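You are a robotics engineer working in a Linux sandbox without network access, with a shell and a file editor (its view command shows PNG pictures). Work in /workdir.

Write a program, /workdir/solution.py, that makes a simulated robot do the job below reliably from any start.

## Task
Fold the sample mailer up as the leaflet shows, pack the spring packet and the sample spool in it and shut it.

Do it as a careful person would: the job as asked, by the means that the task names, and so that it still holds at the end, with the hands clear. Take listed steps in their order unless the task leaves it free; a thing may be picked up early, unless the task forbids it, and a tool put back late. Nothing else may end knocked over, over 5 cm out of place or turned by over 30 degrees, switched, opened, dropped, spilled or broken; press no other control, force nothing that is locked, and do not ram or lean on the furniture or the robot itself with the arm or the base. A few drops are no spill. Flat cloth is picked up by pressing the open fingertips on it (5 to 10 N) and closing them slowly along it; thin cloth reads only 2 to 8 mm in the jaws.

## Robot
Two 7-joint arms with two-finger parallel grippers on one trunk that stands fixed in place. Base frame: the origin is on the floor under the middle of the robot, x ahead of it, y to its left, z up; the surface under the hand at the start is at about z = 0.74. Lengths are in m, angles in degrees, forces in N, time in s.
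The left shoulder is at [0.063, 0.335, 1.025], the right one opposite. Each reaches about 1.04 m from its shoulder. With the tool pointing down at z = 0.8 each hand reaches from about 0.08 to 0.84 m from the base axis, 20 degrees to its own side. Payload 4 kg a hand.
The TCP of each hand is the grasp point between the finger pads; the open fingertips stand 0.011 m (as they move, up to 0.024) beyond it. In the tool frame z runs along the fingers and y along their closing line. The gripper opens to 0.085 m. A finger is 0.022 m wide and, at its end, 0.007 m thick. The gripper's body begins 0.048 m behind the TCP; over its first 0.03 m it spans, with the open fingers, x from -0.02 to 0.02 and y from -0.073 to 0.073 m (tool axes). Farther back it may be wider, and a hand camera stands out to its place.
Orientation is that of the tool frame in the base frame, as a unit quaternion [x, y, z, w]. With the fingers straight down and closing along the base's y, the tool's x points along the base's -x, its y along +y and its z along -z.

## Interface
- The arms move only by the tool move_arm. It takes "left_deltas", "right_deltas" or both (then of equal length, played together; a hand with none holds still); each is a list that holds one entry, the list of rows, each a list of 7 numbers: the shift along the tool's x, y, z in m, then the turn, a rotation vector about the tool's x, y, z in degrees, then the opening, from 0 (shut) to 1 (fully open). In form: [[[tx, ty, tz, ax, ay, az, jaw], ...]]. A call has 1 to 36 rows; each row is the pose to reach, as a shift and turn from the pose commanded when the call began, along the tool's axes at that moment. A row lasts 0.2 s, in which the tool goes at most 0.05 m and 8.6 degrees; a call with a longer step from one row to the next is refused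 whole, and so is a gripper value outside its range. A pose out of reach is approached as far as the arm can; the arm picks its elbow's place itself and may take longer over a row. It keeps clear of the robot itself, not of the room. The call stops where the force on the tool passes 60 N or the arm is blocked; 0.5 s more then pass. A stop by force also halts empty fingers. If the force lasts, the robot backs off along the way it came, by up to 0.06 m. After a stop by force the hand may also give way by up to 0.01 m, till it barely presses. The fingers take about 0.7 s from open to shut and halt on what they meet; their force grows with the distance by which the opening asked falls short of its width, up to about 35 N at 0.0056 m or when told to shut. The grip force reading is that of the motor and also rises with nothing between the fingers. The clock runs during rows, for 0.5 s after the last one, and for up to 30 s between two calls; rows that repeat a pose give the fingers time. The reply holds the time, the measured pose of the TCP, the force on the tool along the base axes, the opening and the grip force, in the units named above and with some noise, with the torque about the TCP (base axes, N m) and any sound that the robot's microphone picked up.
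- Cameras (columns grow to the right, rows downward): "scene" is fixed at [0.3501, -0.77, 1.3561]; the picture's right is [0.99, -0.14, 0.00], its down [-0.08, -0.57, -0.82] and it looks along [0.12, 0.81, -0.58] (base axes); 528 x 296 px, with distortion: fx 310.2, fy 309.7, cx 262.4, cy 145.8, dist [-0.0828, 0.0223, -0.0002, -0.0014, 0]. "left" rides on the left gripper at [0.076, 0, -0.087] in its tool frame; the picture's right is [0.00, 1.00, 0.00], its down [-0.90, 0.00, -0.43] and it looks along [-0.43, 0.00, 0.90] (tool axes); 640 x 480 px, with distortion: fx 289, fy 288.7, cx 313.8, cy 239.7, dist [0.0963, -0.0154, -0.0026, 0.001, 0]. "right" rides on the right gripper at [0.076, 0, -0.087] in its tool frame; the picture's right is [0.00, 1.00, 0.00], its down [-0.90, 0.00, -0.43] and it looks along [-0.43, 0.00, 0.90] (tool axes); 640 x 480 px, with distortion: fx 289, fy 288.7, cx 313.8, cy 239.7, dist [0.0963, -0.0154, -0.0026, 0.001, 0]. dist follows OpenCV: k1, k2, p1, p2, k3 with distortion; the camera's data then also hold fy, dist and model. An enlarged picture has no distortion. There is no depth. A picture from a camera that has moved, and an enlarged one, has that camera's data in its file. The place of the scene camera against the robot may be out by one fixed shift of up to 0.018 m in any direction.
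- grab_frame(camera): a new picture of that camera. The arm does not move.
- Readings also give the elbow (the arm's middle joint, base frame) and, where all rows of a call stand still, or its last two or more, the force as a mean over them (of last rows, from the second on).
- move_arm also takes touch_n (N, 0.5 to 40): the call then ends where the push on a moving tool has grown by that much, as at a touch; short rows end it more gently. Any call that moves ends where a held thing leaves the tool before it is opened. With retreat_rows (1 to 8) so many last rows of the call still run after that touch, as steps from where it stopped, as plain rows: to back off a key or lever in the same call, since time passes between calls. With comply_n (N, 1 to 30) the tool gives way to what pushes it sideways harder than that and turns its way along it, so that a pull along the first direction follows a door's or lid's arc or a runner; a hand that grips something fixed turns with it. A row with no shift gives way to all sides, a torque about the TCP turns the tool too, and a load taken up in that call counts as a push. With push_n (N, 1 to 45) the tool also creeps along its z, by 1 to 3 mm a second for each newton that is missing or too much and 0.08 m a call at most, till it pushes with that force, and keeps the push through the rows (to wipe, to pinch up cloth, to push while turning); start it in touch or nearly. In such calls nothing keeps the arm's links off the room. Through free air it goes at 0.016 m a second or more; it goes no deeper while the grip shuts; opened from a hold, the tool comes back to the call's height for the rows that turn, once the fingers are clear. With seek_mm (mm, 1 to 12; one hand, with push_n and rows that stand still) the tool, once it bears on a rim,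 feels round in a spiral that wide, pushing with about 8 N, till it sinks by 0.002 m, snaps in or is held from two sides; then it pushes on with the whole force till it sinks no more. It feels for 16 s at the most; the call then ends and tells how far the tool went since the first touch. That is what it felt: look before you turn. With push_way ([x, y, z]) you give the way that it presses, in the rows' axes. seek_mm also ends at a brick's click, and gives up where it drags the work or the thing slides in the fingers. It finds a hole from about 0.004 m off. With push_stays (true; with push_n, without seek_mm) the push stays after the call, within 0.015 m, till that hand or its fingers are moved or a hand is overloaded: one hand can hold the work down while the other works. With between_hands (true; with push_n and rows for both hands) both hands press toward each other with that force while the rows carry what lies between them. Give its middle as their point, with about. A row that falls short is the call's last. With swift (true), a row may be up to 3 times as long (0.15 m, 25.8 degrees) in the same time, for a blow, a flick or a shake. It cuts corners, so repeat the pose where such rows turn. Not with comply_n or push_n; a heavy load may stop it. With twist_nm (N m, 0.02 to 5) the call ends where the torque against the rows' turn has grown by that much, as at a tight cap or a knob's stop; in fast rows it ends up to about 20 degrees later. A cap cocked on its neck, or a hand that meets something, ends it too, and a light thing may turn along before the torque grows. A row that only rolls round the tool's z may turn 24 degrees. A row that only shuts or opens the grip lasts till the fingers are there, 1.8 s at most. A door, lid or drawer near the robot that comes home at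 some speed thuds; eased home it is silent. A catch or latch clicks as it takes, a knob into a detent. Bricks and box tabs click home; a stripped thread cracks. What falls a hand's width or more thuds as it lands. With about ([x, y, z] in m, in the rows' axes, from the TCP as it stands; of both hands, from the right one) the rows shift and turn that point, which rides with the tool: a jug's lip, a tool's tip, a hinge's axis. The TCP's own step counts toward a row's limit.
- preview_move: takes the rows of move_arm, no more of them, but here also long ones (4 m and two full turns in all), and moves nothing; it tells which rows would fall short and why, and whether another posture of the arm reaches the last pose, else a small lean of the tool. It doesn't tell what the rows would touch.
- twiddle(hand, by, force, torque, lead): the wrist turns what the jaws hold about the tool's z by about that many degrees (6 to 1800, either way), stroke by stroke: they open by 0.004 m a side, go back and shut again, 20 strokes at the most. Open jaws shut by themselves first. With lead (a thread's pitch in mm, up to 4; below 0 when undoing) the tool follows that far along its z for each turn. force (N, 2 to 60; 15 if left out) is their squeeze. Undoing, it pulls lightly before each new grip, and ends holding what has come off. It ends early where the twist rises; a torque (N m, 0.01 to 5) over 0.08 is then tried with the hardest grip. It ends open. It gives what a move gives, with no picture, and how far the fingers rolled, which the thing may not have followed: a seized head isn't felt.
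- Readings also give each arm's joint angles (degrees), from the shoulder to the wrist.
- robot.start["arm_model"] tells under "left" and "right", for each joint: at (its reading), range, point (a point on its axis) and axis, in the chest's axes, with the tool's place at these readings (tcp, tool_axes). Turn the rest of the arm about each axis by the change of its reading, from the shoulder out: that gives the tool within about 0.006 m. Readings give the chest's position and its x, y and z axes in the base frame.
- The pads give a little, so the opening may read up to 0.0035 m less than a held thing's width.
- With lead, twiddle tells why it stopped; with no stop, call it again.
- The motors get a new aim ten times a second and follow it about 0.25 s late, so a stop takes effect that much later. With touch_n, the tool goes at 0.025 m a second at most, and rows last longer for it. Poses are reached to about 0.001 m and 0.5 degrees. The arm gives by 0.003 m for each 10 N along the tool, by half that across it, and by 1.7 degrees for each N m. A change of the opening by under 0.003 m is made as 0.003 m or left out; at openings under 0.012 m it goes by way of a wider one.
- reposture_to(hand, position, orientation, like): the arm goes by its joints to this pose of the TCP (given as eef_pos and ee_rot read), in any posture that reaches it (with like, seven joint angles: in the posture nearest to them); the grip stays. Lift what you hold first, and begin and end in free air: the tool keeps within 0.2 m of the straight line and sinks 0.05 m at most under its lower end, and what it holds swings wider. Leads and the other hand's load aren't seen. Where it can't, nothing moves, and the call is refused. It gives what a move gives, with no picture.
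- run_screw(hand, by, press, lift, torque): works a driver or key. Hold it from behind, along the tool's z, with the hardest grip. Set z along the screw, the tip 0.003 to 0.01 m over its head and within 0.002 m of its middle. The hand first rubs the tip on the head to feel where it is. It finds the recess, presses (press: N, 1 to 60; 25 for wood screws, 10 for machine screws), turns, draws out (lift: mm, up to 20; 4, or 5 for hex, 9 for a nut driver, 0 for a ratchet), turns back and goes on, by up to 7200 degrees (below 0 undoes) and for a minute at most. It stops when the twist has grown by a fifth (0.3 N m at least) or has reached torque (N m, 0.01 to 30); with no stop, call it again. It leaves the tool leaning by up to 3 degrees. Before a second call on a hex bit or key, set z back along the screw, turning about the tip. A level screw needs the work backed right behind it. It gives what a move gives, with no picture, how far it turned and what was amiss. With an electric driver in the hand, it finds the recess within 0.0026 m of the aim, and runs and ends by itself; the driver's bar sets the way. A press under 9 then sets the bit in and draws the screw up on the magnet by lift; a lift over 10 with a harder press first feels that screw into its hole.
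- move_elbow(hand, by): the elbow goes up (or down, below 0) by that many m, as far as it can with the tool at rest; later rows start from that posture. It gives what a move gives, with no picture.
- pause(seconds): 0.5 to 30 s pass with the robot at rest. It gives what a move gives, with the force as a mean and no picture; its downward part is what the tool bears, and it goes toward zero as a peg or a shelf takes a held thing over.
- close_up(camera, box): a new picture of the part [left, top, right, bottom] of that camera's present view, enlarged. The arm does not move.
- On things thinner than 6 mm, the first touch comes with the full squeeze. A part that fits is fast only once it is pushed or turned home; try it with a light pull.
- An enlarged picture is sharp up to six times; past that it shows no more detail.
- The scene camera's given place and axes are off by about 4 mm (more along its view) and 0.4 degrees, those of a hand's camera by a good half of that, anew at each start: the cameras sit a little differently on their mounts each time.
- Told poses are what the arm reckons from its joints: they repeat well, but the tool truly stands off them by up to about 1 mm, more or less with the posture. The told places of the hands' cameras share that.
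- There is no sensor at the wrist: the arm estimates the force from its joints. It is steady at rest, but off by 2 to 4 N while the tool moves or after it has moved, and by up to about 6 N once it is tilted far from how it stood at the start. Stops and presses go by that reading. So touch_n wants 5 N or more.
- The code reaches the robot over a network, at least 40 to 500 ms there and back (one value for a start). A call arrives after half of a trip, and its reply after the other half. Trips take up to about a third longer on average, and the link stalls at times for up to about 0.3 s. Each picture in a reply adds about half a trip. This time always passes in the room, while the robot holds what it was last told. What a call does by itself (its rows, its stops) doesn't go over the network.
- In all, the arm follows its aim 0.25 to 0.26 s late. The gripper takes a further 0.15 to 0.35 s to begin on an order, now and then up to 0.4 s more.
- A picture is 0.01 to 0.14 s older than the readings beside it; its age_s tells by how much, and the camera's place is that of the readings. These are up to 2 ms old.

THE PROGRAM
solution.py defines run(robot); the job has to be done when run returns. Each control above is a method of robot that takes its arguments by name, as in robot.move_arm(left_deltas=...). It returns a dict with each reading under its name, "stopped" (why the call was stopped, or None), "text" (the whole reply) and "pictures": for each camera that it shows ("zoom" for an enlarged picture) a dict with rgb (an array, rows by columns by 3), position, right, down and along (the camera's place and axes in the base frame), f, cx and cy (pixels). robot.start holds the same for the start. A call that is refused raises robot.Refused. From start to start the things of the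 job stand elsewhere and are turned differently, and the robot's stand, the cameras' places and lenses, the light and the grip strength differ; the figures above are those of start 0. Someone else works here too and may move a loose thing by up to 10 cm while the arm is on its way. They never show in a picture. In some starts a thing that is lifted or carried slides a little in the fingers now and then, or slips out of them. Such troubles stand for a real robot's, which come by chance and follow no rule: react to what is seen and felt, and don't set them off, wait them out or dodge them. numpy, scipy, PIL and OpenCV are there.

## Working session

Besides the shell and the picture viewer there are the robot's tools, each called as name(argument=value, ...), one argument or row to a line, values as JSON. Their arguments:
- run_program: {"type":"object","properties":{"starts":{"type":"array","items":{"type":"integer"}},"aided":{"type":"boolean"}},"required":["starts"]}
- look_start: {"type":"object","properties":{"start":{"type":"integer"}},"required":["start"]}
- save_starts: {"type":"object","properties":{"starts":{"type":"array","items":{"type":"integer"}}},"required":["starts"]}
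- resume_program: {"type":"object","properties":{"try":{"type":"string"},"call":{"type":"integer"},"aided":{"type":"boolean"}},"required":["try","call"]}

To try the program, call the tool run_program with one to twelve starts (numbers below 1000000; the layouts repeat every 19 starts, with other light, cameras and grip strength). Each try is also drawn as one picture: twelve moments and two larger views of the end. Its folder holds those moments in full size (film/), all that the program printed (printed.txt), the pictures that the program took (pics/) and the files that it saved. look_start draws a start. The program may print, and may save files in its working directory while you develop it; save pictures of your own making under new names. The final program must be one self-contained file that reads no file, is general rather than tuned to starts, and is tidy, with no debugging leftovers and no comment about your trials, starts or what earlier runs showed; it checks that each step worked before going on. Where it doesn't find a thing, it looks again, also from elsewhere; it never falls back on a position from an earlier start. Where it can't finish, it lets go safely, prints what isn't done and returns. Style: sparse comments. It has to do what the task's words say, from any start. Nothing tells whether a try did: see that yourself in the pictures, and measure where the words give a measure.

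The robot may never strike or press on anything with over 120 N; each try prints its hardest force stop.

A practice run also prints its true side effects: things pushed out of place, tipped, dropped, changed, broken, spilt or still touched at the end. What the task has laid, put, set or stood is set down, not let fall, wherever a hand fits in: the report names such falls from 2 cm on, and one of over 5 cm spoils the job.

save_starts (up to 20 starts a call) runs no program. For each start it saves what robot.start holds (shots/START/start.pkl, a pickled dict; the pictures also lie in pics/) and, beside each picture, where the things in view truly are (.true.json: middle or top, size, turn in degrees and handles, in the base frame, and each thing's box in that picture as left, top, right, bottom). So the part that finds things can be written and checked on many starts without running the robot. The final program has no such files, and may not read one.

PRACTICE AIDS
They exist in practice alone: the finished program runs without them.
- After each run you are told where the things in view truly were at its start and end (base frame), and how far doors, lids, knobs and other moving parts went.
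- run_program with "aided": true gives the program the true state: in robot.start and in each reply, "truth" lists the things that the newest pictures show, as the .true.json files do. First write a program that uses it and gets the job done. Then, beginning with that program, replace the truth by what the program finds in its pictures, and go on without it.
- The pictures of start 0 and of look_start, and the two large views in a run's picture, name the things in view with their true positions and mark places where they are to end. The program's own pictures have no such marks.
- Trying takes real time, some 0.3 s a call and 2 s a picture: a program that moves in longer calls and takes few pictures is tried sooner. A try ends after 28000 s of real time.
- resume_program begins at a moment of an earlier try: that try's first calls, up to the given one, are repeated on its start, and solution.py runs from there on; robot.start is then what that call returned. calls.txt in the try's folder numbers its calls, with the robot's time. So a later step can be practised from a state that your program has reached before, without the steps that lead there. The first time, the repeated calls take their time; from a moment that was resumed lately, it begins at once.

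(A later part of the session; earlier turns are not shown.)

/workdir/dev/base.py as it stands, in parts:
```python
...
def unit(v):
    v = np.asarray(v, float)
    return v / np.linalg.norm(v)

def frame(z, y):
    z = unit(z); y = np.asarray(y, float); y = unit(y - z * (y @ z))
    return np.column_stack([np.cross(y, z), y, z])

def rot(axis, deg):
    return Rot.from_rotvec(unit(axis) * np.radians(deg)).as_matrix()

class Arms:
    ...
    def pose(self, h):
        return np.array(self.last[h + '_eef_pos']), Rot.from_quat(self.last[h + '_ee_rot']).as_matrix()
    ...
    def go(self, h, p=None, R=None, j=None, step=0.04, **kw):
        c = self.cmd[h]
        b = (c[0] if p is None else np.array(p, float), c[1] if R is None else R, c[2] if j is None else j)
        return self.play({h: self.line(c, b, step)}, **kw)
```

run_program(
  starts=[8],
  aided=true,
)

```text
start 8: the program ran to its end; ended at 7 s after 14 calls; force stops 0; side effects: none; picture: runs/002_start8/film.png
truly, at the start (base frame, m): sample mailer middle [0.449, 0.054, 0.741], turned 169.0 degrees; spring packet middle [0.514, -0.384, 0.749], turned -97.0 degrees; sample mailer inside top [0.448, 0.05, 0.743], turned 169.0 degrees; sample spool middle [0.596, 0.213, 0.749], turned 16.0 degrees; sample mailer left lid wing middle [0.518, -0.138, 0.741], turned to 0.0 degrees (shut 90.0, open 0.0); sample mailer tuck flap middle [0.399, -0.199, 0.741], turned to -0.0 degrees (shut 90.0, open 0.0); sample mailer lid middle [0.415, -0.117, 0.741], turned to -0.0 degrees (shut 90.0, open 0.0); sample mailer left back ear middle [0.545, -0.054, 0.741], turned to 0.0 degrees (shut 90.0, open 0.0); sample mailer back wall middle [0.432, -0.033, 0.741], turned to -0.0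 degrees (shut 90.0, open 0.0); sample mailer right lid wing middle [0.312, -0.097, 0.741], turned to 0.0 degrees (shut 90.0, open 0.0); sample mailer front wall middle [0.466, 0.14, 0.741], turned to 0.0 degrees (shut 90.0, open 0.0); sample mailer right front ear middle [0.353, 0.161, 0.741], turned to -0.0 degrees (shut 90.0, open 0.0); sample mailer left outer wall middle [0.572, 0.029, 0.741], turned to -0.0 degrees (shut 90.0, open 0.0); leaflet middle [0.807, -0.138, 0.873], turned -108.0 degrees; sample mailer left wall top middle [0.606, 0.022, 0.741], turned to 0.0 degrees (shut 90.0, open 0.0); sample mailer right outer wall middle [0.326, 0.078, 0.741], turned to -0.0 degrees (shut 90.0, open 0.0)
truly, at the end (base frame, m): sample mailer middle [0.449, 0.054, 0.741], turned 169.0 degrees; spring packet middle [0.514, -0.384, 0.749], turned -97.0 degrees; sample mailer inside top [0.448, 0.05, 0.743], turned 169.0 degrees; sample spool middle [0.596, 0.213, 0.749], turned 16.0 degrees; sample mailer left back ear middle [0.545, -0.054, 0.741], turned to 0.0 degrees (shut 90.0, open 0.0); sample mailer left outer wall middle [0.572, 0.029, 0.741], turned to -0.0 degrees (shut 90.0, open 0.0); sample mailer back wall middle [0.432, -0.033, 0.741], turned to -0.0 degrees (shut 90.0, open 0.0); sample mailer left wall top middle [0.606, 0.022, 0.741], turned to 0.0 degrees (shut 90.0, open 0.0); sample mailer left lid wing middle [0.518, -0.138, 0.741], turned to 0.0 degrees (shut 90.0, open 0.0); sample mailer left inner wall middle [0.639, 0.016, 0.741], turned to 0.0 degrees (shut 90.0, open 0.0); sample mailer left front ear middle [0.579, 0.116, 0.741], turned to -0.0 degrees (shut 90.0, open 0.0); sample mailer lid middle [0.415, -0.117, 0.741], turned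 to -0.0 degrees (shut 90.0, open 0.0); sample mailer front wall middle [0.466, 0.14, 0.741], turned to 0.0 degrees (shut 90.0, open 0.0); sample mailer right back ear middle [0.319, -0.009, 0.741], turned to 0.0 degrees (shut 90.0, open 0.0); sample mailer right outer wall middle [0.326, 0.078, 0.741], turned to -0.0 degrees (shut 90.0, open 0.0); sample mailer right lid wing middle [0.312, -0.097, 0.741], turned to 0.0 degrees (shut 90.0, open 0.0)
truly, parts that move: sample mailer left lid wing turns from 90 (shut) to 0 (open) degrees: 0 at the start, 0 to 0 on the way, 0 at the end; sample mailer tuck flap turns from 90 (shut) to 0 (open) degrees: -0 at the start, -0 to -0 on the way, -0 at the end; sample mailer lid turns from 90 (shut) to 0 (open) degrees: -0 at the start, -0 to -0 on the way, -0 at the end; sample mailer left back ear turns from 90 (shut) to 0 (open) degrees: 0 at the start, 0 to 0 on the way, 0 at the end; sample mailer back wall turns from 90 (shut) to 0 (open) degrees: -0 at the start, -0 to -0 on the way, -0 at the end; sample mailer right lid wing turns from 90 (shut) to 0 (open) degrees: 0 at the start, 0 to 0 on the way, 0 at the end; sample mailer front wall turns from 90 (shut) to 0 (open) degrees: 0 at the start, 0 to 0 on the way, 0 at the end; sample mailer right front ear turns from 90 (shut) to 0 (open) degrees: -0 at the start, -0 to -0 on the way, -0 at the end
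 [0.74, 0.758]}
{'name': 'sample mailer left back ear', 'centre': [0.545, -0.054, 0.741], 'handles': [[0.565, -0.054, 0.741]], 'moves': 'turns', 'axis': [-0.2, -0.98, 0.0], 'pivot': [0.52, -0.051, 0.741], 'now': 0.0, 'shut_open': [90.0, 0.0]}
{'name': 'sample mailer left outer wall', 'centre': [0.572, 0.029, 0.741], 'moves': 'turns', 'axis': [-0.2, -0.98, 0.0], 'pivot': [0.541, 0.035, 0.741], 'now': -0.0, 'shut_open': [90.0, 0.0]}
{'name': 'sample mailer back wall', 'centre': [0.432, -0.033, 0.741], 'moves': 'turns', 'axis': [-0.98, 0.2, 0.0], 'pivot': [0.438, -0.002, 0.741], 'now': -0.0, 'shut_open': [90.0, 0.0]}
{'name': 'sample mailer left wall top', 'centre': [0.606, 0.022, 0.741], 'moves': 'turns', 'axis': [-0.2, -0.98, 0.0], 'pivot': [0.602, 0.023, 0.741], 'now': 0.0, 'shut_open': [90.0, 0.0]}
{'name': 'sample mailer left lid wing', 'centre': [0.518, -0.138, 0.741], 'handles': [[0.538, -0.154, 0.741]], 'moves': 'turns', 'axis': [-0.2, -0.98, 0.0], 'pivot': [0.496, -0.132, 0.741], 'now': 0.0, 'shut_open': [90.0, 0.0]}
{'name': 'sample mailer left inner wall', 'centre': [0.639, 0.016, 0.741], 'handles': [[0.662, 0.011, 0.741]], 'moves': 'turns', 'axis': [-0.2, -0.98, 0.0], 'pivot': [0.609, 0.022, 0.741], 'now': 0.0, 'shut_open': [90.0, 0.0]}
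{'name': 'sample mailer left front ear', 'centre': [0.579, 0.116, 0.741], 'handles': [[0.597, 0.109, 0.741]], 'moves': 'turns', 'axis': [-0.2, -0.98, 0.0], 'pivot': [0.555, 0.123, 0.741], 'now': -0.0, 'shut_open': [90.0, 0.0]}
{'name': 'sample mailer lid', 'centre': [0.415, -0.117, 0.741], 'moves': 'turns', 'axis': [-0.98, 0.2, 0.0], 'pivot': [0.426, -0.064, 0.741], 'now': -0.0, 'shut_open': [90.0, 0.0]}
{'name': 'sample mailer front wall', 'centre': [0.466, 0.14, 0.741], 'moves': 'turns', 'axis': [0.98, -0.2, 0.0], 'pivot': [0.46, 0.109, 0.741], 'now': 0.0, 'shut_open': [90.0, 0.0]}
{'name': 'sample mailer right back ear', 'centre': [0.319, -0.009, 0.741], 'handles': [[0.301, -0.001, 0.741]], 'moves': 'turns', 'axis': [0.2, 0.98, 0.0], 'pivot': [0.344, -0.016, 0.741], 'now': 0.0, 'shut_open': [90.0, 0.0]}
{'name': 'sample mailer right outer wall', 'centre': [0.326, 0.078, 0.741], 'moves': 'turns', 'axis': [0.2, 0.98, 0.0], 'pivot': [0.358, 0.072, 0.741], 'now': -0.0, 'shut_open': [90.0, 0.0]}
{'name': 'sample mailer right lid wing', 'centre': [0.312, -0.097, 0.741], 'handles': [[0.287, -0.104, 0.741]], 'moves': 'turns', 'axis': [0.2, 0.98, 0.0], 'pivot': [0.335, -0.1, 0.741], 'now': 0.0, 'shut_open': [90.0, 0.0]}
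```

```bash
cd /workdir; ls -R runs/002_start8 | head -80; cat runs/002_start8/calls.txt | cut -c1-200; grep -v "^{'name" runs/002_start8/printed.txt | cut -c1-600 | head -70
```

```text
runs/002_start8:
calls.txt
film
film.png
pics
printed.txt
solution.py

runs/002_start8/film:
00_0s.png
01_0s.png
02_0s.png
03_7s.png
04_7s.png
05_7s.png
06_7s.png
07_7s.png
08_7s.png
09_7s.png
10_7s.png
11_7s.png

runs/002_start8/pics:
000_left.json
000_left.png
000_right.json
000_right.png
000_scene.json
000_scene.png
003_right.json
003_right.png
004_zoom.json
004_zoom.png
005_zoom.json
005_zoom.png
006_zoom.json
006_zoom.png
007_zoom.json
007_zoom.png
008_zoom.json
008_zoom.png
011_right.json
011_right.png
012_zoom.json
012_zoom.png
013_zoom.json
013_zoom.png
014_zoom.json
014_zoom.png
015_zoom.json
015_zoom.png
1 2.0 s move_arm
2 4.0 s move_arm
3 4.0 s grab_frame
4 4.1 s close_up
5 4.2 s close_up
6 4.3 s close_up
7 4.3 s close_up
8 4.4 s close_up
9 6.7 s move_arm
10 6.8 s grab_frame
11 6.8 s close_up
12 6.9 s close_up
13 7.0 s close_up
14 7.1 s close_up
time: 2.0
left_eef_pos: [0.4498, 0.4502, 1.0503]
left_ee_rot: [0.002, 1.0, -0.002, 0.0]
left_wrist_force: [1.2, -0.8, -0.4]
left_torque: [0.07, 0.14, -0.11]
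left_finger_gap: 0.0851
left_gripper_force: 0.1
left_joint angles: [-59.1, 25.0, -62.4, 87.9, 22.1, 80.6, 175.5]
left_elbow: [0.141, 0.483, 1.409]
right_eef_pos: [0.5039, -0.2043, 0.9846]
right_ee_rot: [0.0, 1.0, 0.0, 0.0]
right_wrist_force: [0.5, -1.5, 0.3]
right_torque: [0.33, 0.08, -0.08]
right_finger_gap: 0.0851
right_gripper_force: 0.1
right_joint angles: [-14.8, 31.9, -49.3, 86.7, 24.8, 72.8, 142.3]
right_elbow: [0.269, -0.3931, 1.3851]
left joints allow a turn about the tool's z of: [40.0, -360.0]
chest position: [0.0, 0.0001, 1.0247]
chest axes: [[1.0, 0.0001, 0.0], [-0.0001, 1.0, 0.0], [0.0, 0.0, 1.0]]
dict_keys(['stopped', 'text', 'time', 'left_eef_pos', 'left_ee_rot', 'left_wrist_force', 'left_torque', 'left_finger_gap', 'left_gripper_force', 'left_joint angles', 'left_elbow', 'right_eef_pos', 'right_ee_rot', 'right_wrist_force', 'right_torque', 'right_finger_gap', 'right_gripper_force', 'right_joint angles', 'right_elbow', "left joints allow a turn about the tool's z of", 'chest position', 'chest axes', 'truth', 'pictures']) dict_keys([])
time: 4.0
left_eef_pos: [0.4495, 0.4499, 1.0501]
left_ee_rot: [0.001, 1.0, 0.0, -0.001]
left_wrist_force: [0.7, -0.3, -0.4]
left_torque: [-0.04, 0.15, 0.03]
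left_finger_gap: 0.0851
left_gripper_force: 0.0
left_joint angles: [-58.9, 24.8, -62.1, 88.0, 22.1, 80.6, 175.4]
left_elbow: [0.141, 0.481, 1.4089]
right_eef_pos: [0.6006, -0.0698, 1.0]
right_ee_rot: [0.141, 0.948, -0.041, 0.284]
right_wrist_force: [-1.0, 1.0, 1.6]
right_torque: [0.15, -0.23, -0.16]
right_finger_gap: 0.0851
right_gripper_force: 0.0
right_joint angles: [20.3, 32.5, -30.5, 85.5, 54.0, 60.0, 92.5]
right_elbow: [0.272, -0.2579, 1.3811]
right joints allow a turn about the tool's z of: [350.0, -90.0]
chest position: [0.0, 0.0001, 1.0247]
chest axes: [[1.0, 0.0, 0.0], [0.0, 1.0, 0.0], [0.0, 0.0, 1.0]]
taken
dict_keys(['stopped', 'text', 'taken', 'truth', 'pictures'])
```

View /workdir/runs/002_start8/film.png

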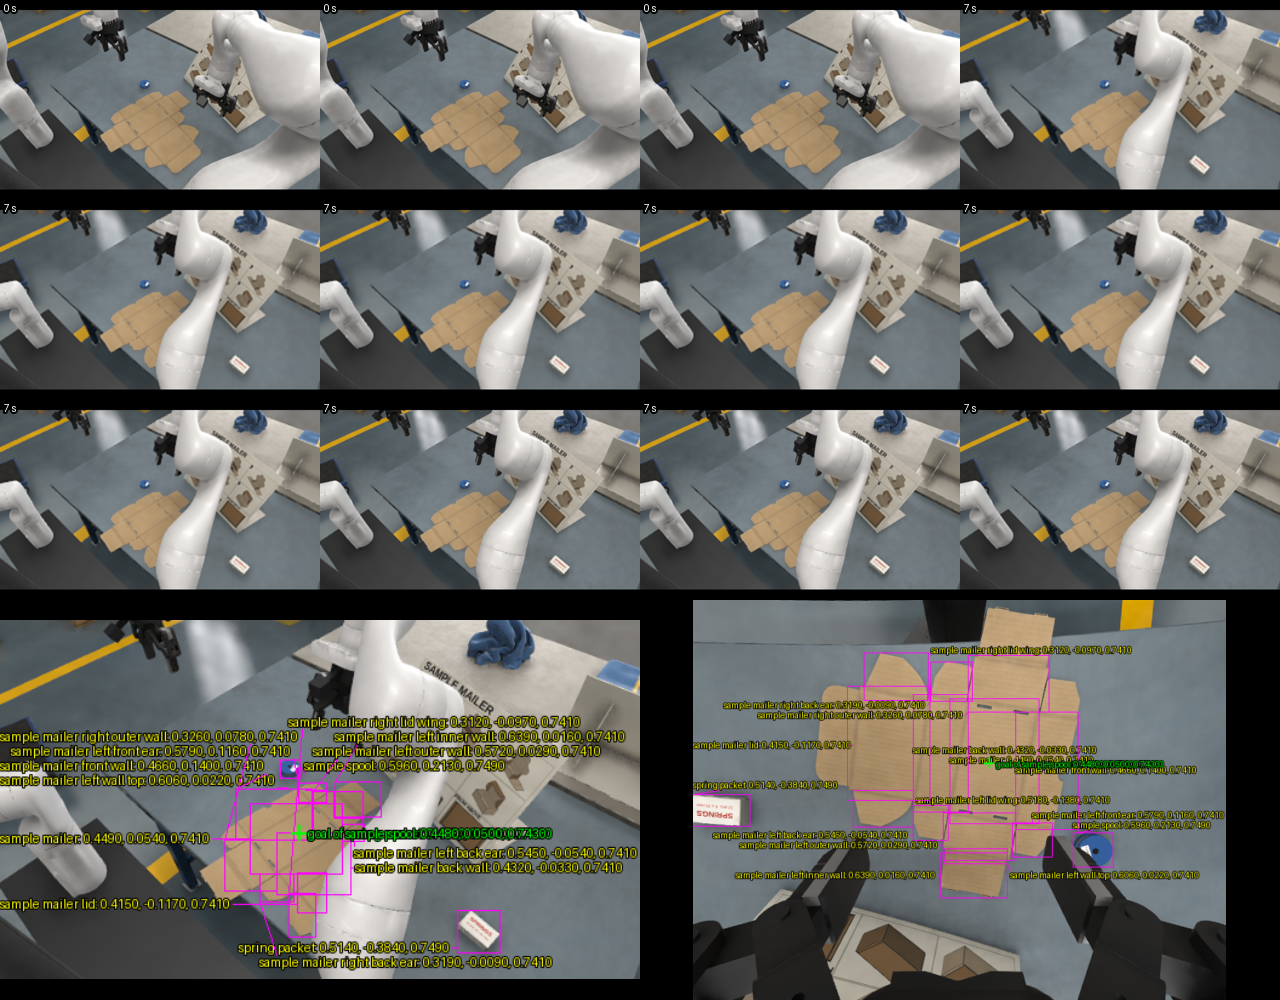

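```bash
cd /workdir; python3 -c "
import cv2,numpy as np
d='runs/002_start8/pics/'
for n in ['003_right','004_zoom','005_zoom','012_zoom']: print(cv2.imread(d+n+'.png').shape)
print(open(d+'004_zoom.json').read())
cv2.imwrite('pics/leaf.png',cv2.imread(d+'004_zoom.png')[::-1,::-1])
"
```

```text
(480, 640, 3)
(480, 640, 3)
(480, 640, 3)
(480, 640, 3)
{"position": [0.4937, -0.0377, 1.0311], "right": [0.2893, 0.9573, 0.0029], "down": [0.4953, -0.1522, 0.8553], "along": [0.8191, -0.246, -0.5182], "f": 435.8, "cx": 312.3, "cy": 315.2, "age_s": 0.047}
```

View /workdir/pics/leaf.png

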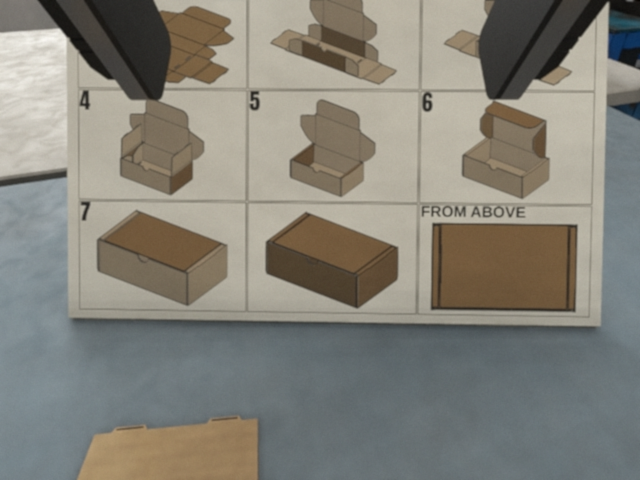

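```bash
cd /workdir; cat >> dev/base.py <<'EOF'

CAM_P = np.array([0.076, 0, -0.087])
CAM_R = np.column_stack([[0, 1, 0], [-0.902, 0, -0.4316], [-0.4316, 0, 0.902]])

def cam_pose(at, target, right):
    z = unit(np.array(target, float) - at)
    x = np.asarray(right, float); x = unit(x - z * (x @ z))
    R = np.column_stack([x, np.cross(z, x), z]) @ Rot.from_matrix(CAM_R).as_matrix().T
    return np.array(at) - R @ CAM_P, R
EOF
cat > dev/e2.py <<'EOF'
def run(robot):
    A = Arms(robot)
    R0 = frame([0,0,-1],[0,1,0])
    r = A.go('left', [0.45,0.40,1.0], R0)
    p,R = cam_pose([0.50,-0.04,1.0],[0.80,-0.138,0.97],[0.3,1,0])
    r = A.go('right', p, R)
    r = robot.grab_frame(camera='right')
    robot.close_up(camera='right', box=[100,0,540,330])
    robot.close_up(camera='right', box=[110,130,330,295])
    robot.close_up(camera='right', box=[300,130,520,295])
    # blank from above
    for c in [(0.44,-0.01,1.15),(0.36,0.08,1.0),(0.60,0.03,1.0),(0.36,-0.12,1.0),(0.55,-0.15,1.0)]:
        p,R = cam_pose(c,[c[0]+0.01,c[1],0.74],[0,1,0])
        A.go('right', p, R)
        robot.grab_frame(camera='right')
    # left gripper seen by the right camera
    p,R = cam_pose([0.45,-0.15,1.05],[0.45,0.3,1.05],[0,0,-1])
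    A.go('right', p, R)
    print(A.last['text'])
    A.go('left',[0.42,0.17,0.95],R0)
    robot.grab_frame(camera='right')
    A.go('left',[0.40,0.17,0.95],frame([0,0,-1],[-1,0,0]))
    print(A.last['text'])
    for j in (1,0.5,0):
        A.go('left',j=j); robot.pause(seconds=1)
        robot.grab_frame(camera='right')
        robot.grab_frame(camera='left')
EOF
cat dev/base.py dev/e2.py > solution.py
```

```text
(no output)
```

run_program(
  starts=[8],
  aided=true,
)

```text
start 8: the program ran to its end; ended at 34 s after 32 calls; force stops 0; side effects: none; picture: runs/003_start8/film.png
truly, at the start (base frame, m): sample mailer middle [0.449, 0.054, 0.741], turned 169.0 degrees; spring packet middle [0.514, -0.384, 0.749], turned -97.0 degrees; sample mailer inside top [0.448, 0.05, 0.743], turned 169.0 degrees; sample spool middle [0.596, 0.213, 0.749], turned 16.0 degrees; sample mailer left lid wing middle [0.518, -0.138, 0.741], turned to 0.0 degrees (shut 90.0, open 0.0); sample mailer tuck flap middle [0.399, -0.199, 0.741], turned to -0.0 degrees (shut 90.0, open 0.0); sample mailer lid middle [0.415, -0.117, 0.741], turned to -0.0 degrees (shut 90.0, open 0.0); sample mailer left back ear middle [0.545, -0.054, 0.741], turned to 0.0 degrees (shut 90.0, open 0.0); sample mailer back wall middle [0.432, -0.033, 0.741], turned to -0.0 degrees (shut 90.0, open 0.0); sample mailer right lid wing middle [0.312, -0.097, 0.741], turned to 0.0 degrees (shut 90.0, open 0.0); sample mailer front wall middle [0.466, 0.14, 0.741], turned to 0.0 degrees (shut 90.0, open 0.0); sample mailer right front ear middle [0.353, 0.161, 0.741], turned to -0.0 degrees (shut 90.0, open 0.0); sample mailer left outer wall middle [0.572, 0.029, 0.741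], turned to -0.0 degrees (shut 90.0, open 0.0); leaflet middle [0.807, -0.138, 0.873], turned -108.0 degrees; sample mailer left wall top middle [0.606, 0.022, 0.741], turned to 0.0 degrees (shut 90.0, open 0.0); sample mailer right outer wall middle [0.326, 0.078, 0.741], turned to -0.0 degrees (shut 90.0, open 0.0)
truly, at the end (base frame, m): sample mailer middle [0.449, 0.054, 0.741], turned 169.0 degrees; spring packet middle [0.514, -0.384, 0.749], turned -97.0 degrees; sample mailer inside top [0.448, 0.05, 0.743], turned 169.0 degrees; sample spool middle [0.596, 0.213, 0.749], turned 16.0 degrees; sample mailer right front ear middle [0.353, 0.161, 0.741], turned to -0.0 degrees (shut 90.0, open 0.0); sample mailer front wall middle [0.466, 0.14, 0.741], turned to 0.0 degrees (shut 90.0, open 0.0); sample mailer right outer wall middle [0.326, 0.078, 0.741], turned to -0.0 degrees (shut 90.0, open 0.0); sample mailer right wall top middle [0.292, 0.085, 0.741], turned to -0.0 degrees (shut 90.0, open 0.0); sample mailer back wall middle [0.432, -0.033, 0.741], turned to -0.0 degrees (shut 90.0, open 0.0); sample mailer lid middle [0.415, -0.117, 0.741], turned to -0.0 degrees (shut 90.0, open 0.0); sample mailer right inner wall middle [0.259, 0.092, 0.741], turned to -0.0 degrees (shut 90.0, open 0.0); sample mailer left front ear middle [0.579, 0.116, 0.741], turned to -0.0 degrees (shut 90.0, open 0.0); sample mailer left lid wing middle [0.518, -0.138, 0.741], turned to 0.0 degrees (shut 90.0, open 0.0); sample mailer left back ear middle [0.545, -0.054, 0.741], turned to 0.0 degrees (shut 90.0, open 0.0); sample mailer left outer wall middle [0.572, 0.029, 0.741], turned to -0.0 degrees (shut 90.0, open 0.0); sample mailer left wall top middle [0.606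, 0.022, 0.741], turned to 0.0 degrees (shut 90.0, open 0.0)
truly, parts that move: sample mailer left lid wing turns from 90 (shut) to 0 (open) degrees: 0 at the start, 0 to 0 on the way, 0 at the end; sample mailer tuck flap turns from 90 (shut) to 0 (open) degrees: -0 at the start, -0 to -0 on the way, -0 at the end; sample mailer lid turns from 90 (shut) to 0 (open) degrees: -0 at the start, -0 to -0 on the way, -0 at the end; sample mailer left back ear turns from 90 (shut) to 0 (open) degrees: 0 at the start, 0 to 0 on the way, 0 at the end; sample mailer back wall turns from 90 (shut) to 0 (open) degrees: -0 at the start, -0 to -0 on the way, -0 at the end; sample mailer right lid wing turns from 90 (shut) to 0 (open) degrees: 0 at the start, 0 to 0 on the way, 0 at the end; sample mailer front wall turns from 90 (shut) to 0 (open) degrees: 0 at the start, 0 to 0 on the way, 0 at the end; sample mailer right front ear turns from 90 (shut) to 0 (open) degrees: -0 at the start, -0 to -0 on the way, -0 at the end
time: 19.8
left_eef_pos: [0.4501, 0.4001, 1.0003]
left_ee_rot: [0.001, 1.0, 0.0, 0.0]
left_wrist_force: [0.4, -1.7, 0.4]
left_torque: [0.29, 0.09, -0.04]
left_finger_gap: 0.0851
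left_gripper_force: 0.0
left_joint angles: [-42.7, 20.1, -43.8, 97.0, 14.8, 68.9, 175.4]
left_elbow: [0.1581, 0.4301, 1.4219]
right_eef_pos: [0.3972, -0.0637, 0.9881]
right_ee_rot: [-0.562, 0.684, -0.127, 0.447]
right_wrist_force: [-1.4, 1.3, -0.1]
right_torque: [0.01, -0.38, 0.0]
right_finger_gap: 0.0851
right_gripper_force: 0.1
right_joint angles: [17.6, 10.9, -45.0, 144.7, 120.5, 42.6, 89.5]
right_elbow: [0.134, -0.314, 1.439]
right hand out of reach, approached as far as the arm can: row 15 (row 15: joint 4 at its end (1 is at the shoulder); short by 0.01 m and 7.0 degrees)
right joints allow a turn about the tool's z of: [280.0, -80.0]
chest position: [0.0, 0.0001, 1.0247]
chest axes: [[1.0, 0.0, 0.0], [0.0, 1.0, 0.0], [0.0, 0.0, 1.0]]
time: 24.8
left_eef_pos: [0.3999, 0.1695, 0.9499]
left_ee_rot: [0.708, -0.707, -0.001, -0.002]
left_wrist_force: [0.9, 0.2, -1.2]
left_torque: [0.04, 0.09, -0.1]
left_finger_gap: 0.0851
left_gripper_force: 0.1
left_joint angles: [5.9, 17.4, -24.7, 106.8, 8.8, 57.6, 55.6]
left_elbow: [0.1832, 0.323, 1.4272]
right_eef_pos: [0.3972, -0.0637, 0.9882]
right_ee_rot: [-0.562, 0.684, -0.127, 0.447]
right_wrist_force: [-1.2, 0.8, 2.2]
right_torque: [0.04, -0.11, 0.06]
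right_finger_gap: 0.0851
right_gripper_force: 0.1
right_joint angles: [17.6, 10.8, -44.9, 144.6, 120.5, 42.4, 89.5]
right_elbow: [0.1331, -0.3139, 1.4391]
left joints allow a turn about the tool's z of: [180.0, -250.0]
chest position: [0.0, 0.0001, 1.0247]
chest axes: [[1.0, 0.0, 0.0], [0.0, 1.0, 0.0], [0.0, 0.0, 1.0]]
```

```bash
cd /workdir; cat > dev/mont.py <<'EOF'
import sys,cv2,glob,numpy as np,os
# usage: mont.py out cols scale files...
out,cols,sc=sys.argv[1],int(sys.argv[2]),float(sys.argv[3])
ims=[]
for f in sys.argv[4:]:
    flip=f.endswith(':f'); f=f[:-2] if flip else f
    im=cv2.imread(f)
    if flip: im=im[::-1,::-1].copy()
    W,H=int(640*sc),int(480*sc)
    k=min(W/im.shape[1],H/im.shape[0])
    im=cv2.resize(im,None,fx=k,fy=k,interpolation=cv2.INTER_AREA if k<1 else cv2.INTER_CUBIC)[:H,:W]
    c=np.zeros((H,W,3),np.uint8); c[:im.shape[0],:im.shape[1]]=im
    cv2.putText(c,os.path.basename(f)[:-4],(4,14),0,0.45,(0,255,255),1)
    ims.append(c)
while len(ims)%cols: ims.append(ims[0]*0)
cv2.imwrite(out,np.vstack([np.hstack(ims[i:i+cols]) for i in range(0,len(ims),cols)]))
EOF
d=runs/003_start8/pics; ls $d/*.png; python3 dev/mont.py pics/a.jpg 2 1 $d/003_right.png:f $d/004_zoom.png:f $d/006_zoom.png:f $d/005_zoom.png:f
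```

```text
runs/003_start8/pics/000_left.png
runs/003_start8/pics/000_right.png
runs/003_start8/pics/000_scene.png
runs/003_start8/pics/003_right.png
runs/003_start8/pics/004_zoom.png
runs/003_start8/pics/005_zoom.png
runs/003_start8/pics/006_zoom.png
runs/003_start8/pics/009_right.png
runs/003_start8/pics/011_right.png
runs/003_start8/pics/013_right.png
runs/003_start8/pics/016_right.png
runs/003_start8/pics/018_right.png
runs/003_start8/pics/022_right.png
runs/003_start8/pics/027_right.png
runs/003_start8/pics/028_left.png
runs/003_start8/pics/032_right.png
runs/003_start8/pics/033_left.png
runs/003_start8/pics/036_right.png
runs/003_start8/pics/037_left.png
```

View /workdir/pics/a.jpg

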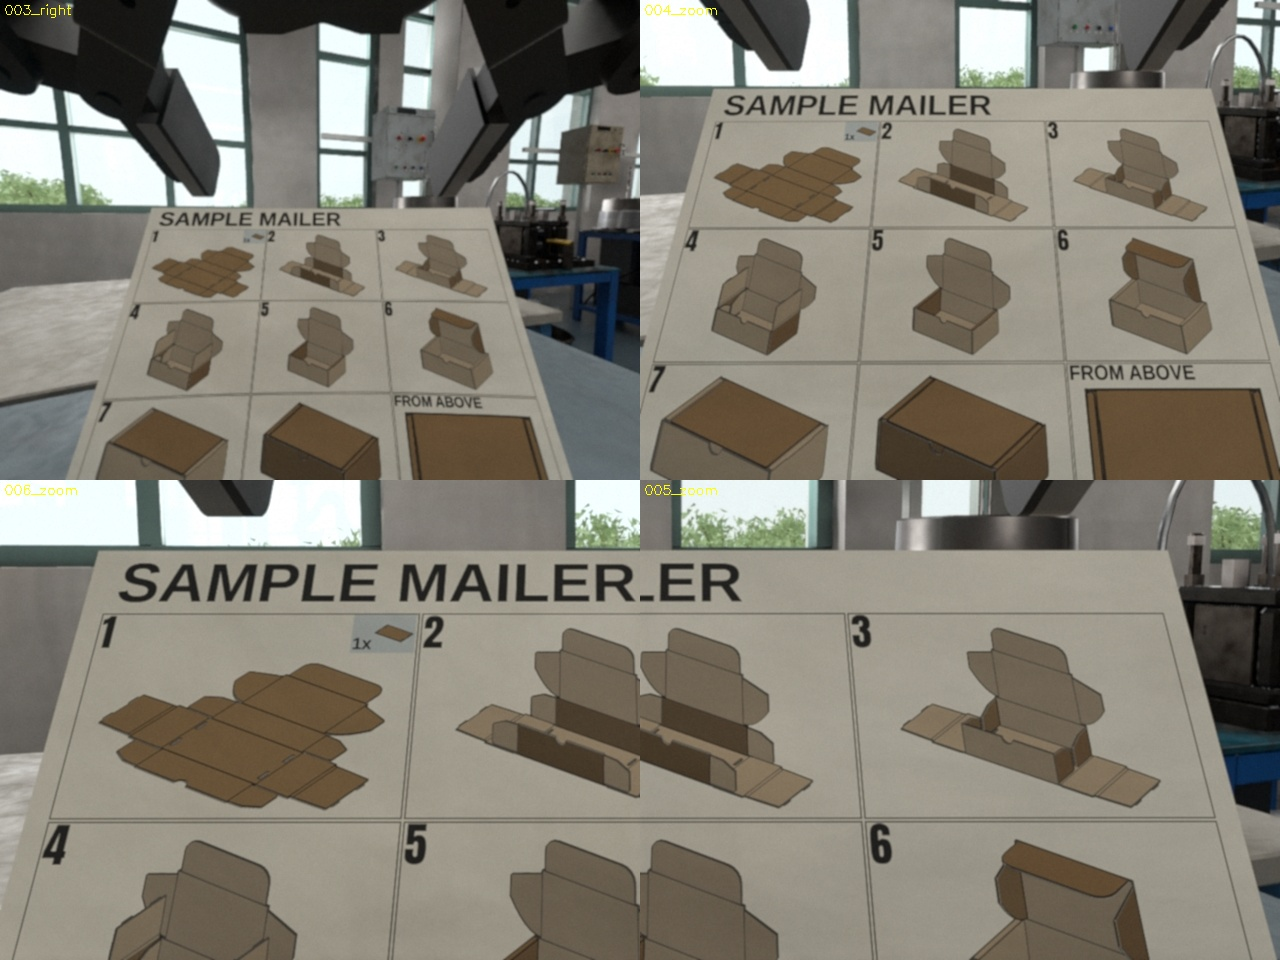

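```bash
cd /workdir; cat > dev/vis.py <<'EOF'
import json,cv2,numpy as np
def load(f):
    c=json.load(open(f[:-4]+'.json'))
    c={k:(np.array(v,float) if isinstance(v,list) else v) for k,v in c.items()}
    c['rgb']=cv2.imread(f)[:,:,::-1].copy(); return c
def project(c,P):
    d=np.asarray(P,float)-c['position']
    z=d@c['along']; x=d@c['right']/z; y=d@c['down']/z
    if 'dist' in c:
        k1,k2,p1,p2,k3=c['dist']; r=x*x+y*y; g=1+k1*r+k2*r*r+k3*r**3
        x,y=x*g+2*p1*x*y+p2*(r+2*x*x), y*g+p1*(r+2*y*y)+2*p2*x*y
    return np.stack([c['cx']+c['f']*x,c['cy']+c.get('fy',c['f'])*y],-1)
def rect(c,o,yaw,x0,x1,y0,y1,res,z):
    a=np.radians(yaw); X,Y=np.meshgrid(np.arange(x0,x1,res),np.arange(y1,y0,-res))
    P=np.stack([o[0]+X*np.cos(a)-Y*np.sin(a),o[1]+X*np.sin(a)+Y*np.cos(a),X*0+z],-1)
    uv=project(c,P).astype(np.float32)
    return cv2.remap(c['rgb'],uv[...,0],uv[...,1],cv2.INTER_CUBIC)
EOF
python3 - <<'EOF'
import sys; sys.path.insert(0,'dev')
from vis import *
d='runs/003_start8/pics/'
def g(f,x0,x1,y0,y1,res):
    im=rect(load(d+f),(0.449,0.0537),168.7,x0,x1,y0,y1,res,0.743)[:,:,::-1].copy()
    for x in np.arange(-0.3,0.3,0.01):
        for y in np.arange(-0.3,0.31,0.01):
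            u,v=int(round((x-x0)/res)),int(round((y1-y)/res))
            cv2.circle(im,(u,v),2 if (round(x*100)%5==0 and round(y*100)%5==0) else 0,(0,0,255),-1)
            if round(x*100)%5==0 and round(y*100)%5==0: cv2.putText(im,f'{x*1000:.0f},{y*1000:.0f}',(u+2,v-2),0,0.35,(0,255,255))
    return im
a=g('011_right.png',-0.02,0.24,-0.13,0.13,0.0003); b=g('016_right.png',-0.02,0.18,0.04,0.30,0.0003)
cv2.imwrite('pics/a.jpg',np.hstack([a,b[:len(a)]]))
EOF
d=runs/003_start8/pics; python3 dev/mont.py pics/b.jpg 3 0.9 $d/022_right.png $d/027_right.png $d/032_right.png $d/036_right.png $d/037_left.png $d/009_right.png
```

```text
(no output)
```

View /workdir/pics/a.jpg

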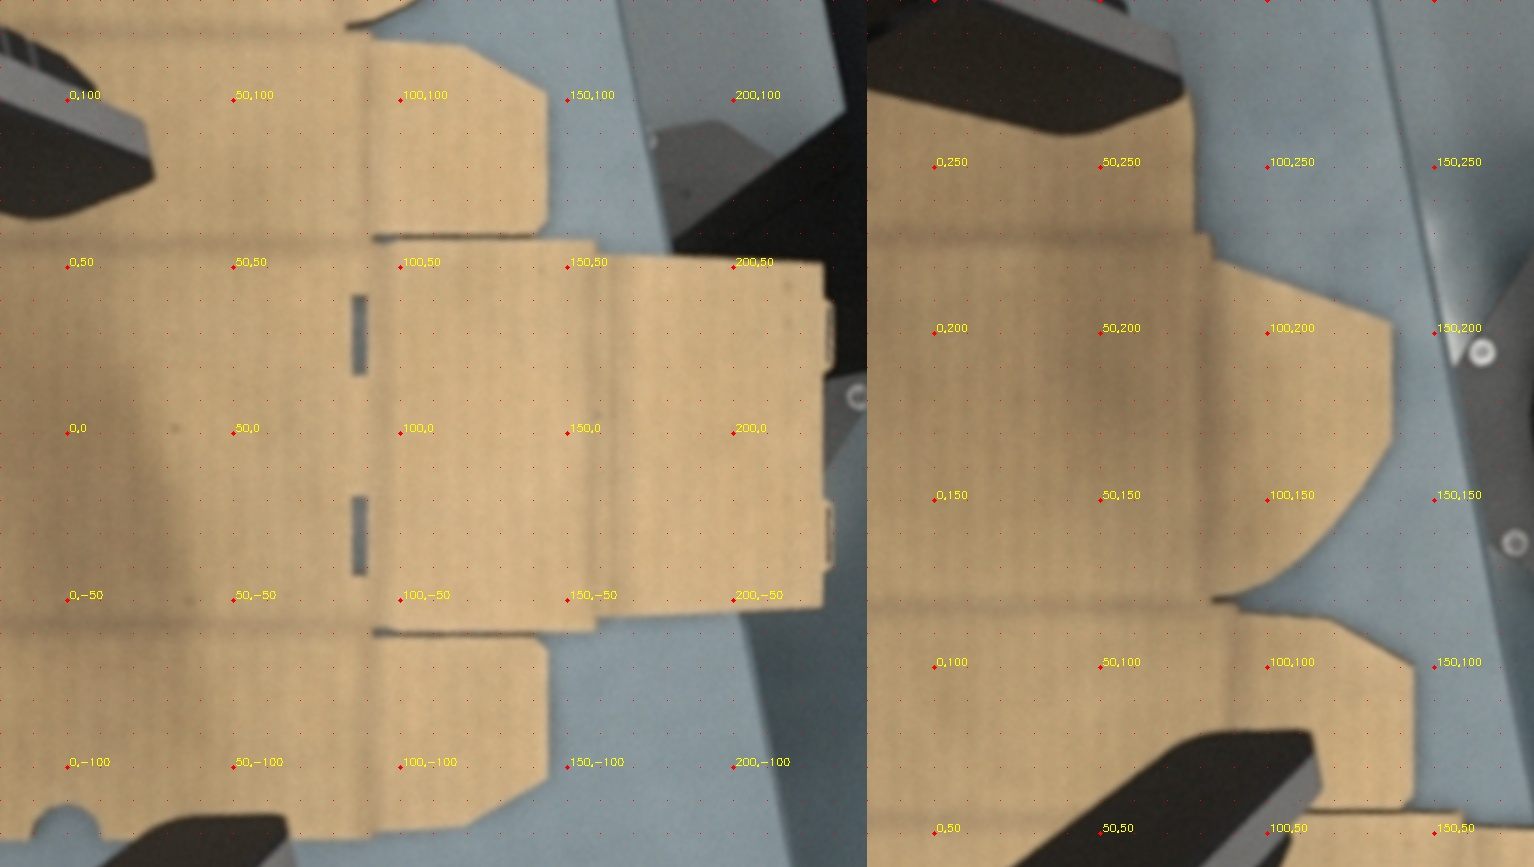

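View /workdir/pics/b.jpg

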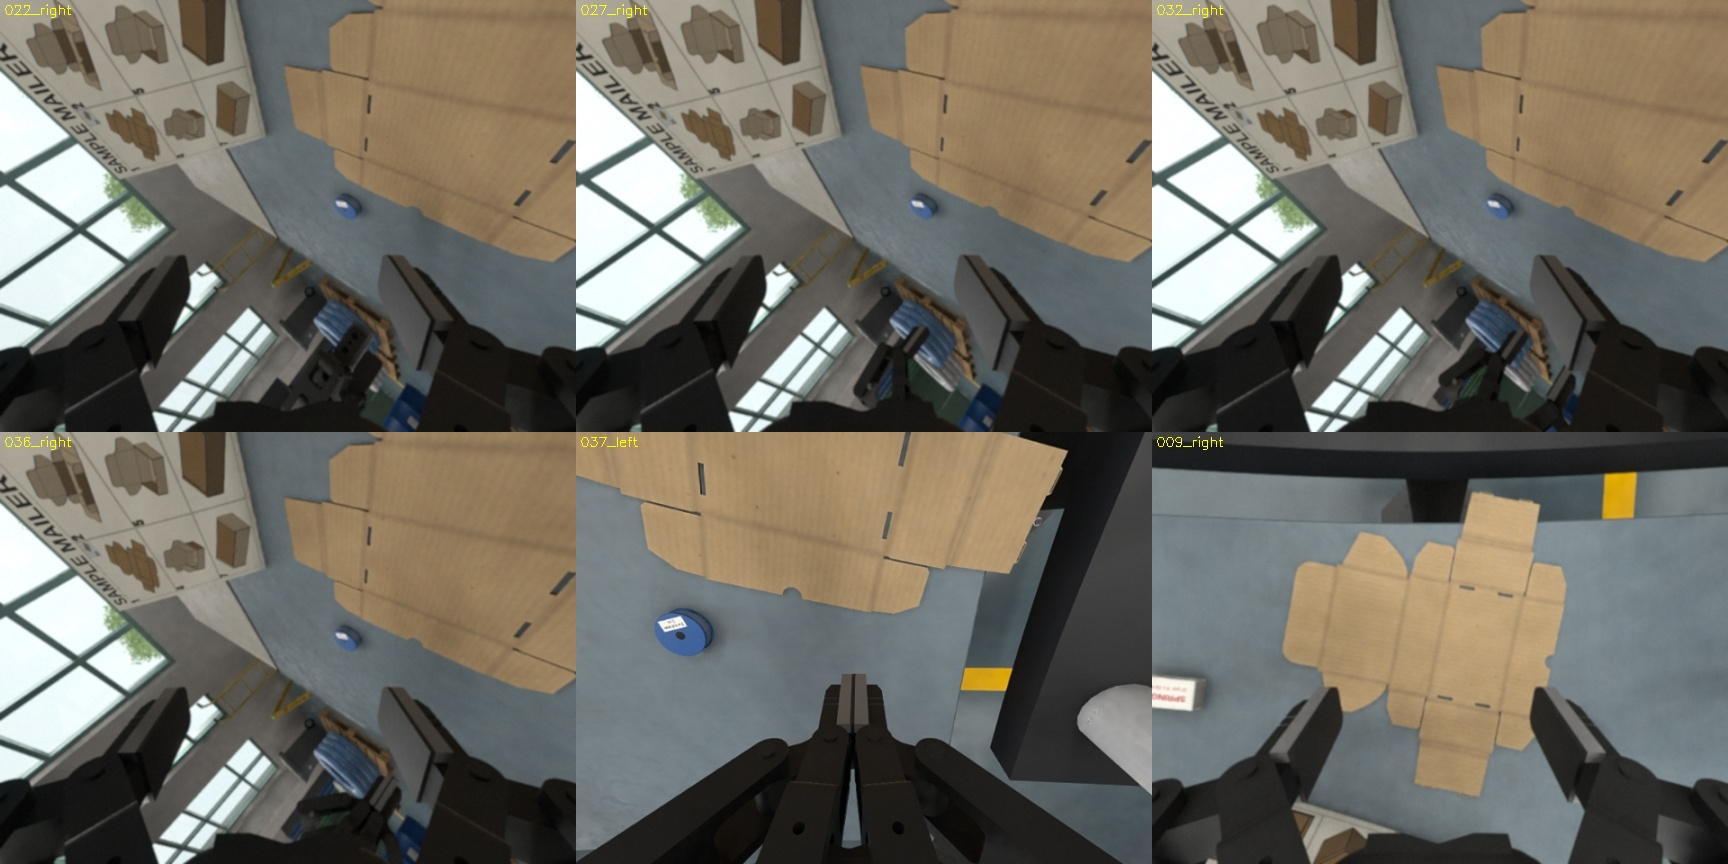

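```bash
cd /workdir; cat >> dev/base.py <<'EOF'

SHORT = {'front wall':'F','back wall':'B','left front ear':'lfe','right front ear':'rfe','left back ear':'lbe','right back ear':'rbe','left outer wall':'lO','left wall top':'lT','left inner wall':'lI','right outer wall':'rO','right wall top':'rT','right inner wall':'rI','lid':'L','left lid wing':'lW','right lid wing':'rW','tuck flap':'K'}
def things(r):
    return {t['name']: t for t in r.get('truth', [])}
def show(A, tag='', r=None):
    th = things(r or A.last)
    s = ' '.join(f"{v}={th['sample mailer '+k]['now']:.0f}" for k, v in SHORT.items() if 'sample mailer '+k in th and abs(th['sample mailer '+k]['now']) > 0.5)
    m = th.get('sample mailer')
    L = A.last
    print(f"{tag} t={L['time']}", s, (m['centre'], m['yaw'], m.get('tilt')) if m else '', 'FL', L['left_wrist_force'], 'FR', L['right_wrist_force'], *[l for l in L['text'].split('\n') if 'sound' in l or 'reach' in l or 'heard' in l])
EOF
cat > dev/e3.py <<'EOF'
def project(c,P):
    d=np.asarray(P,float)-c['position']
    z=d@c['along']; x=d@c['right']/z; y=d@c['down']/z
    return np.stack([c['cx']+c['f']*x,c['cy']+c.get('fy',c['f'])*y],-1)
def run(robot):
    A = Arms(robot)
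    c = robot.start['pictures']['scene']
    at = c['position'] + 0.55*c['along'] + 0.05*c['right']
    v = unit(at - c['position'])
    z = unit(c['down'] - v*(v@c['down']))
    side = np.cross(z, v)
    def snap():
        u = project(c, A.cmd['right'][0] - 0.09*z)
        robot.close_up(camera='scene', box=[int(u[0]-90), int(u[1]-85), int(u[0]+90), int(u[1]+85)])
        u = project(c, A.cmd['right'][0] - 0.025*z)
        robot.close_up(camera='scene', box=[int(u[0]-50), int(u[1]-35), int(u[0]+50), int(u[1]+35)])
        print(A.last['right_eef_pos'], A.last['right_ee_rot'], A.last['right_finger_gap'])
    A.go('right', at+0.03*z, frame(z, v)); snap()
    A.go('right', at+0.03*z, frame(z, side)); snap()
    for j in (0.4,0):
        A.go('right', j=j); snap()
    show(A)
    A.go('right', [0.45,-0.35,1.0], frame([0,0,-1],[1,0,0]))
    m = things(robot.start)['sample mailer']
    p = np.array(m['centre'])
    A.go('left', p+[0,0,0.03], frame([0,0,-1],[1,0,0]))
    show(A)
    r=A.go('left', p+[0,0,0.0], touch_n=6)
    print(r['text'])
    r=A.go('left', push_n=10)
    print(r['text'])
    A.cmd['left']=(*A.pose('left'),1)
    p0,R0,_=A.cmd['left']
    r=A.go('left', p0+[-0.03,0,0], step=0.01)
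    show(A); print(A.pose('left')[0])
    r=A.go('left', R=rot([0,0,1],-30)@R0)
    show(A); print(A.pose('left')[0])
    r=robot.grab_frame(camera='scene'); show(A,'pic',r)
    r=A.go('left', R=rot([0,0,1],-62)@R0)
    r=A.go('left', p0+[-0.03,-0.07,0], step=0.01)
    r=A.go('left', p0+[-0.03,-0.07,0.2])
    r=robot.grab_frame(camera='scene'); show(A,'pic',r)
EOF
cat dev/base.py dev/e3.py > solution.py
```

```text
(no output)
```

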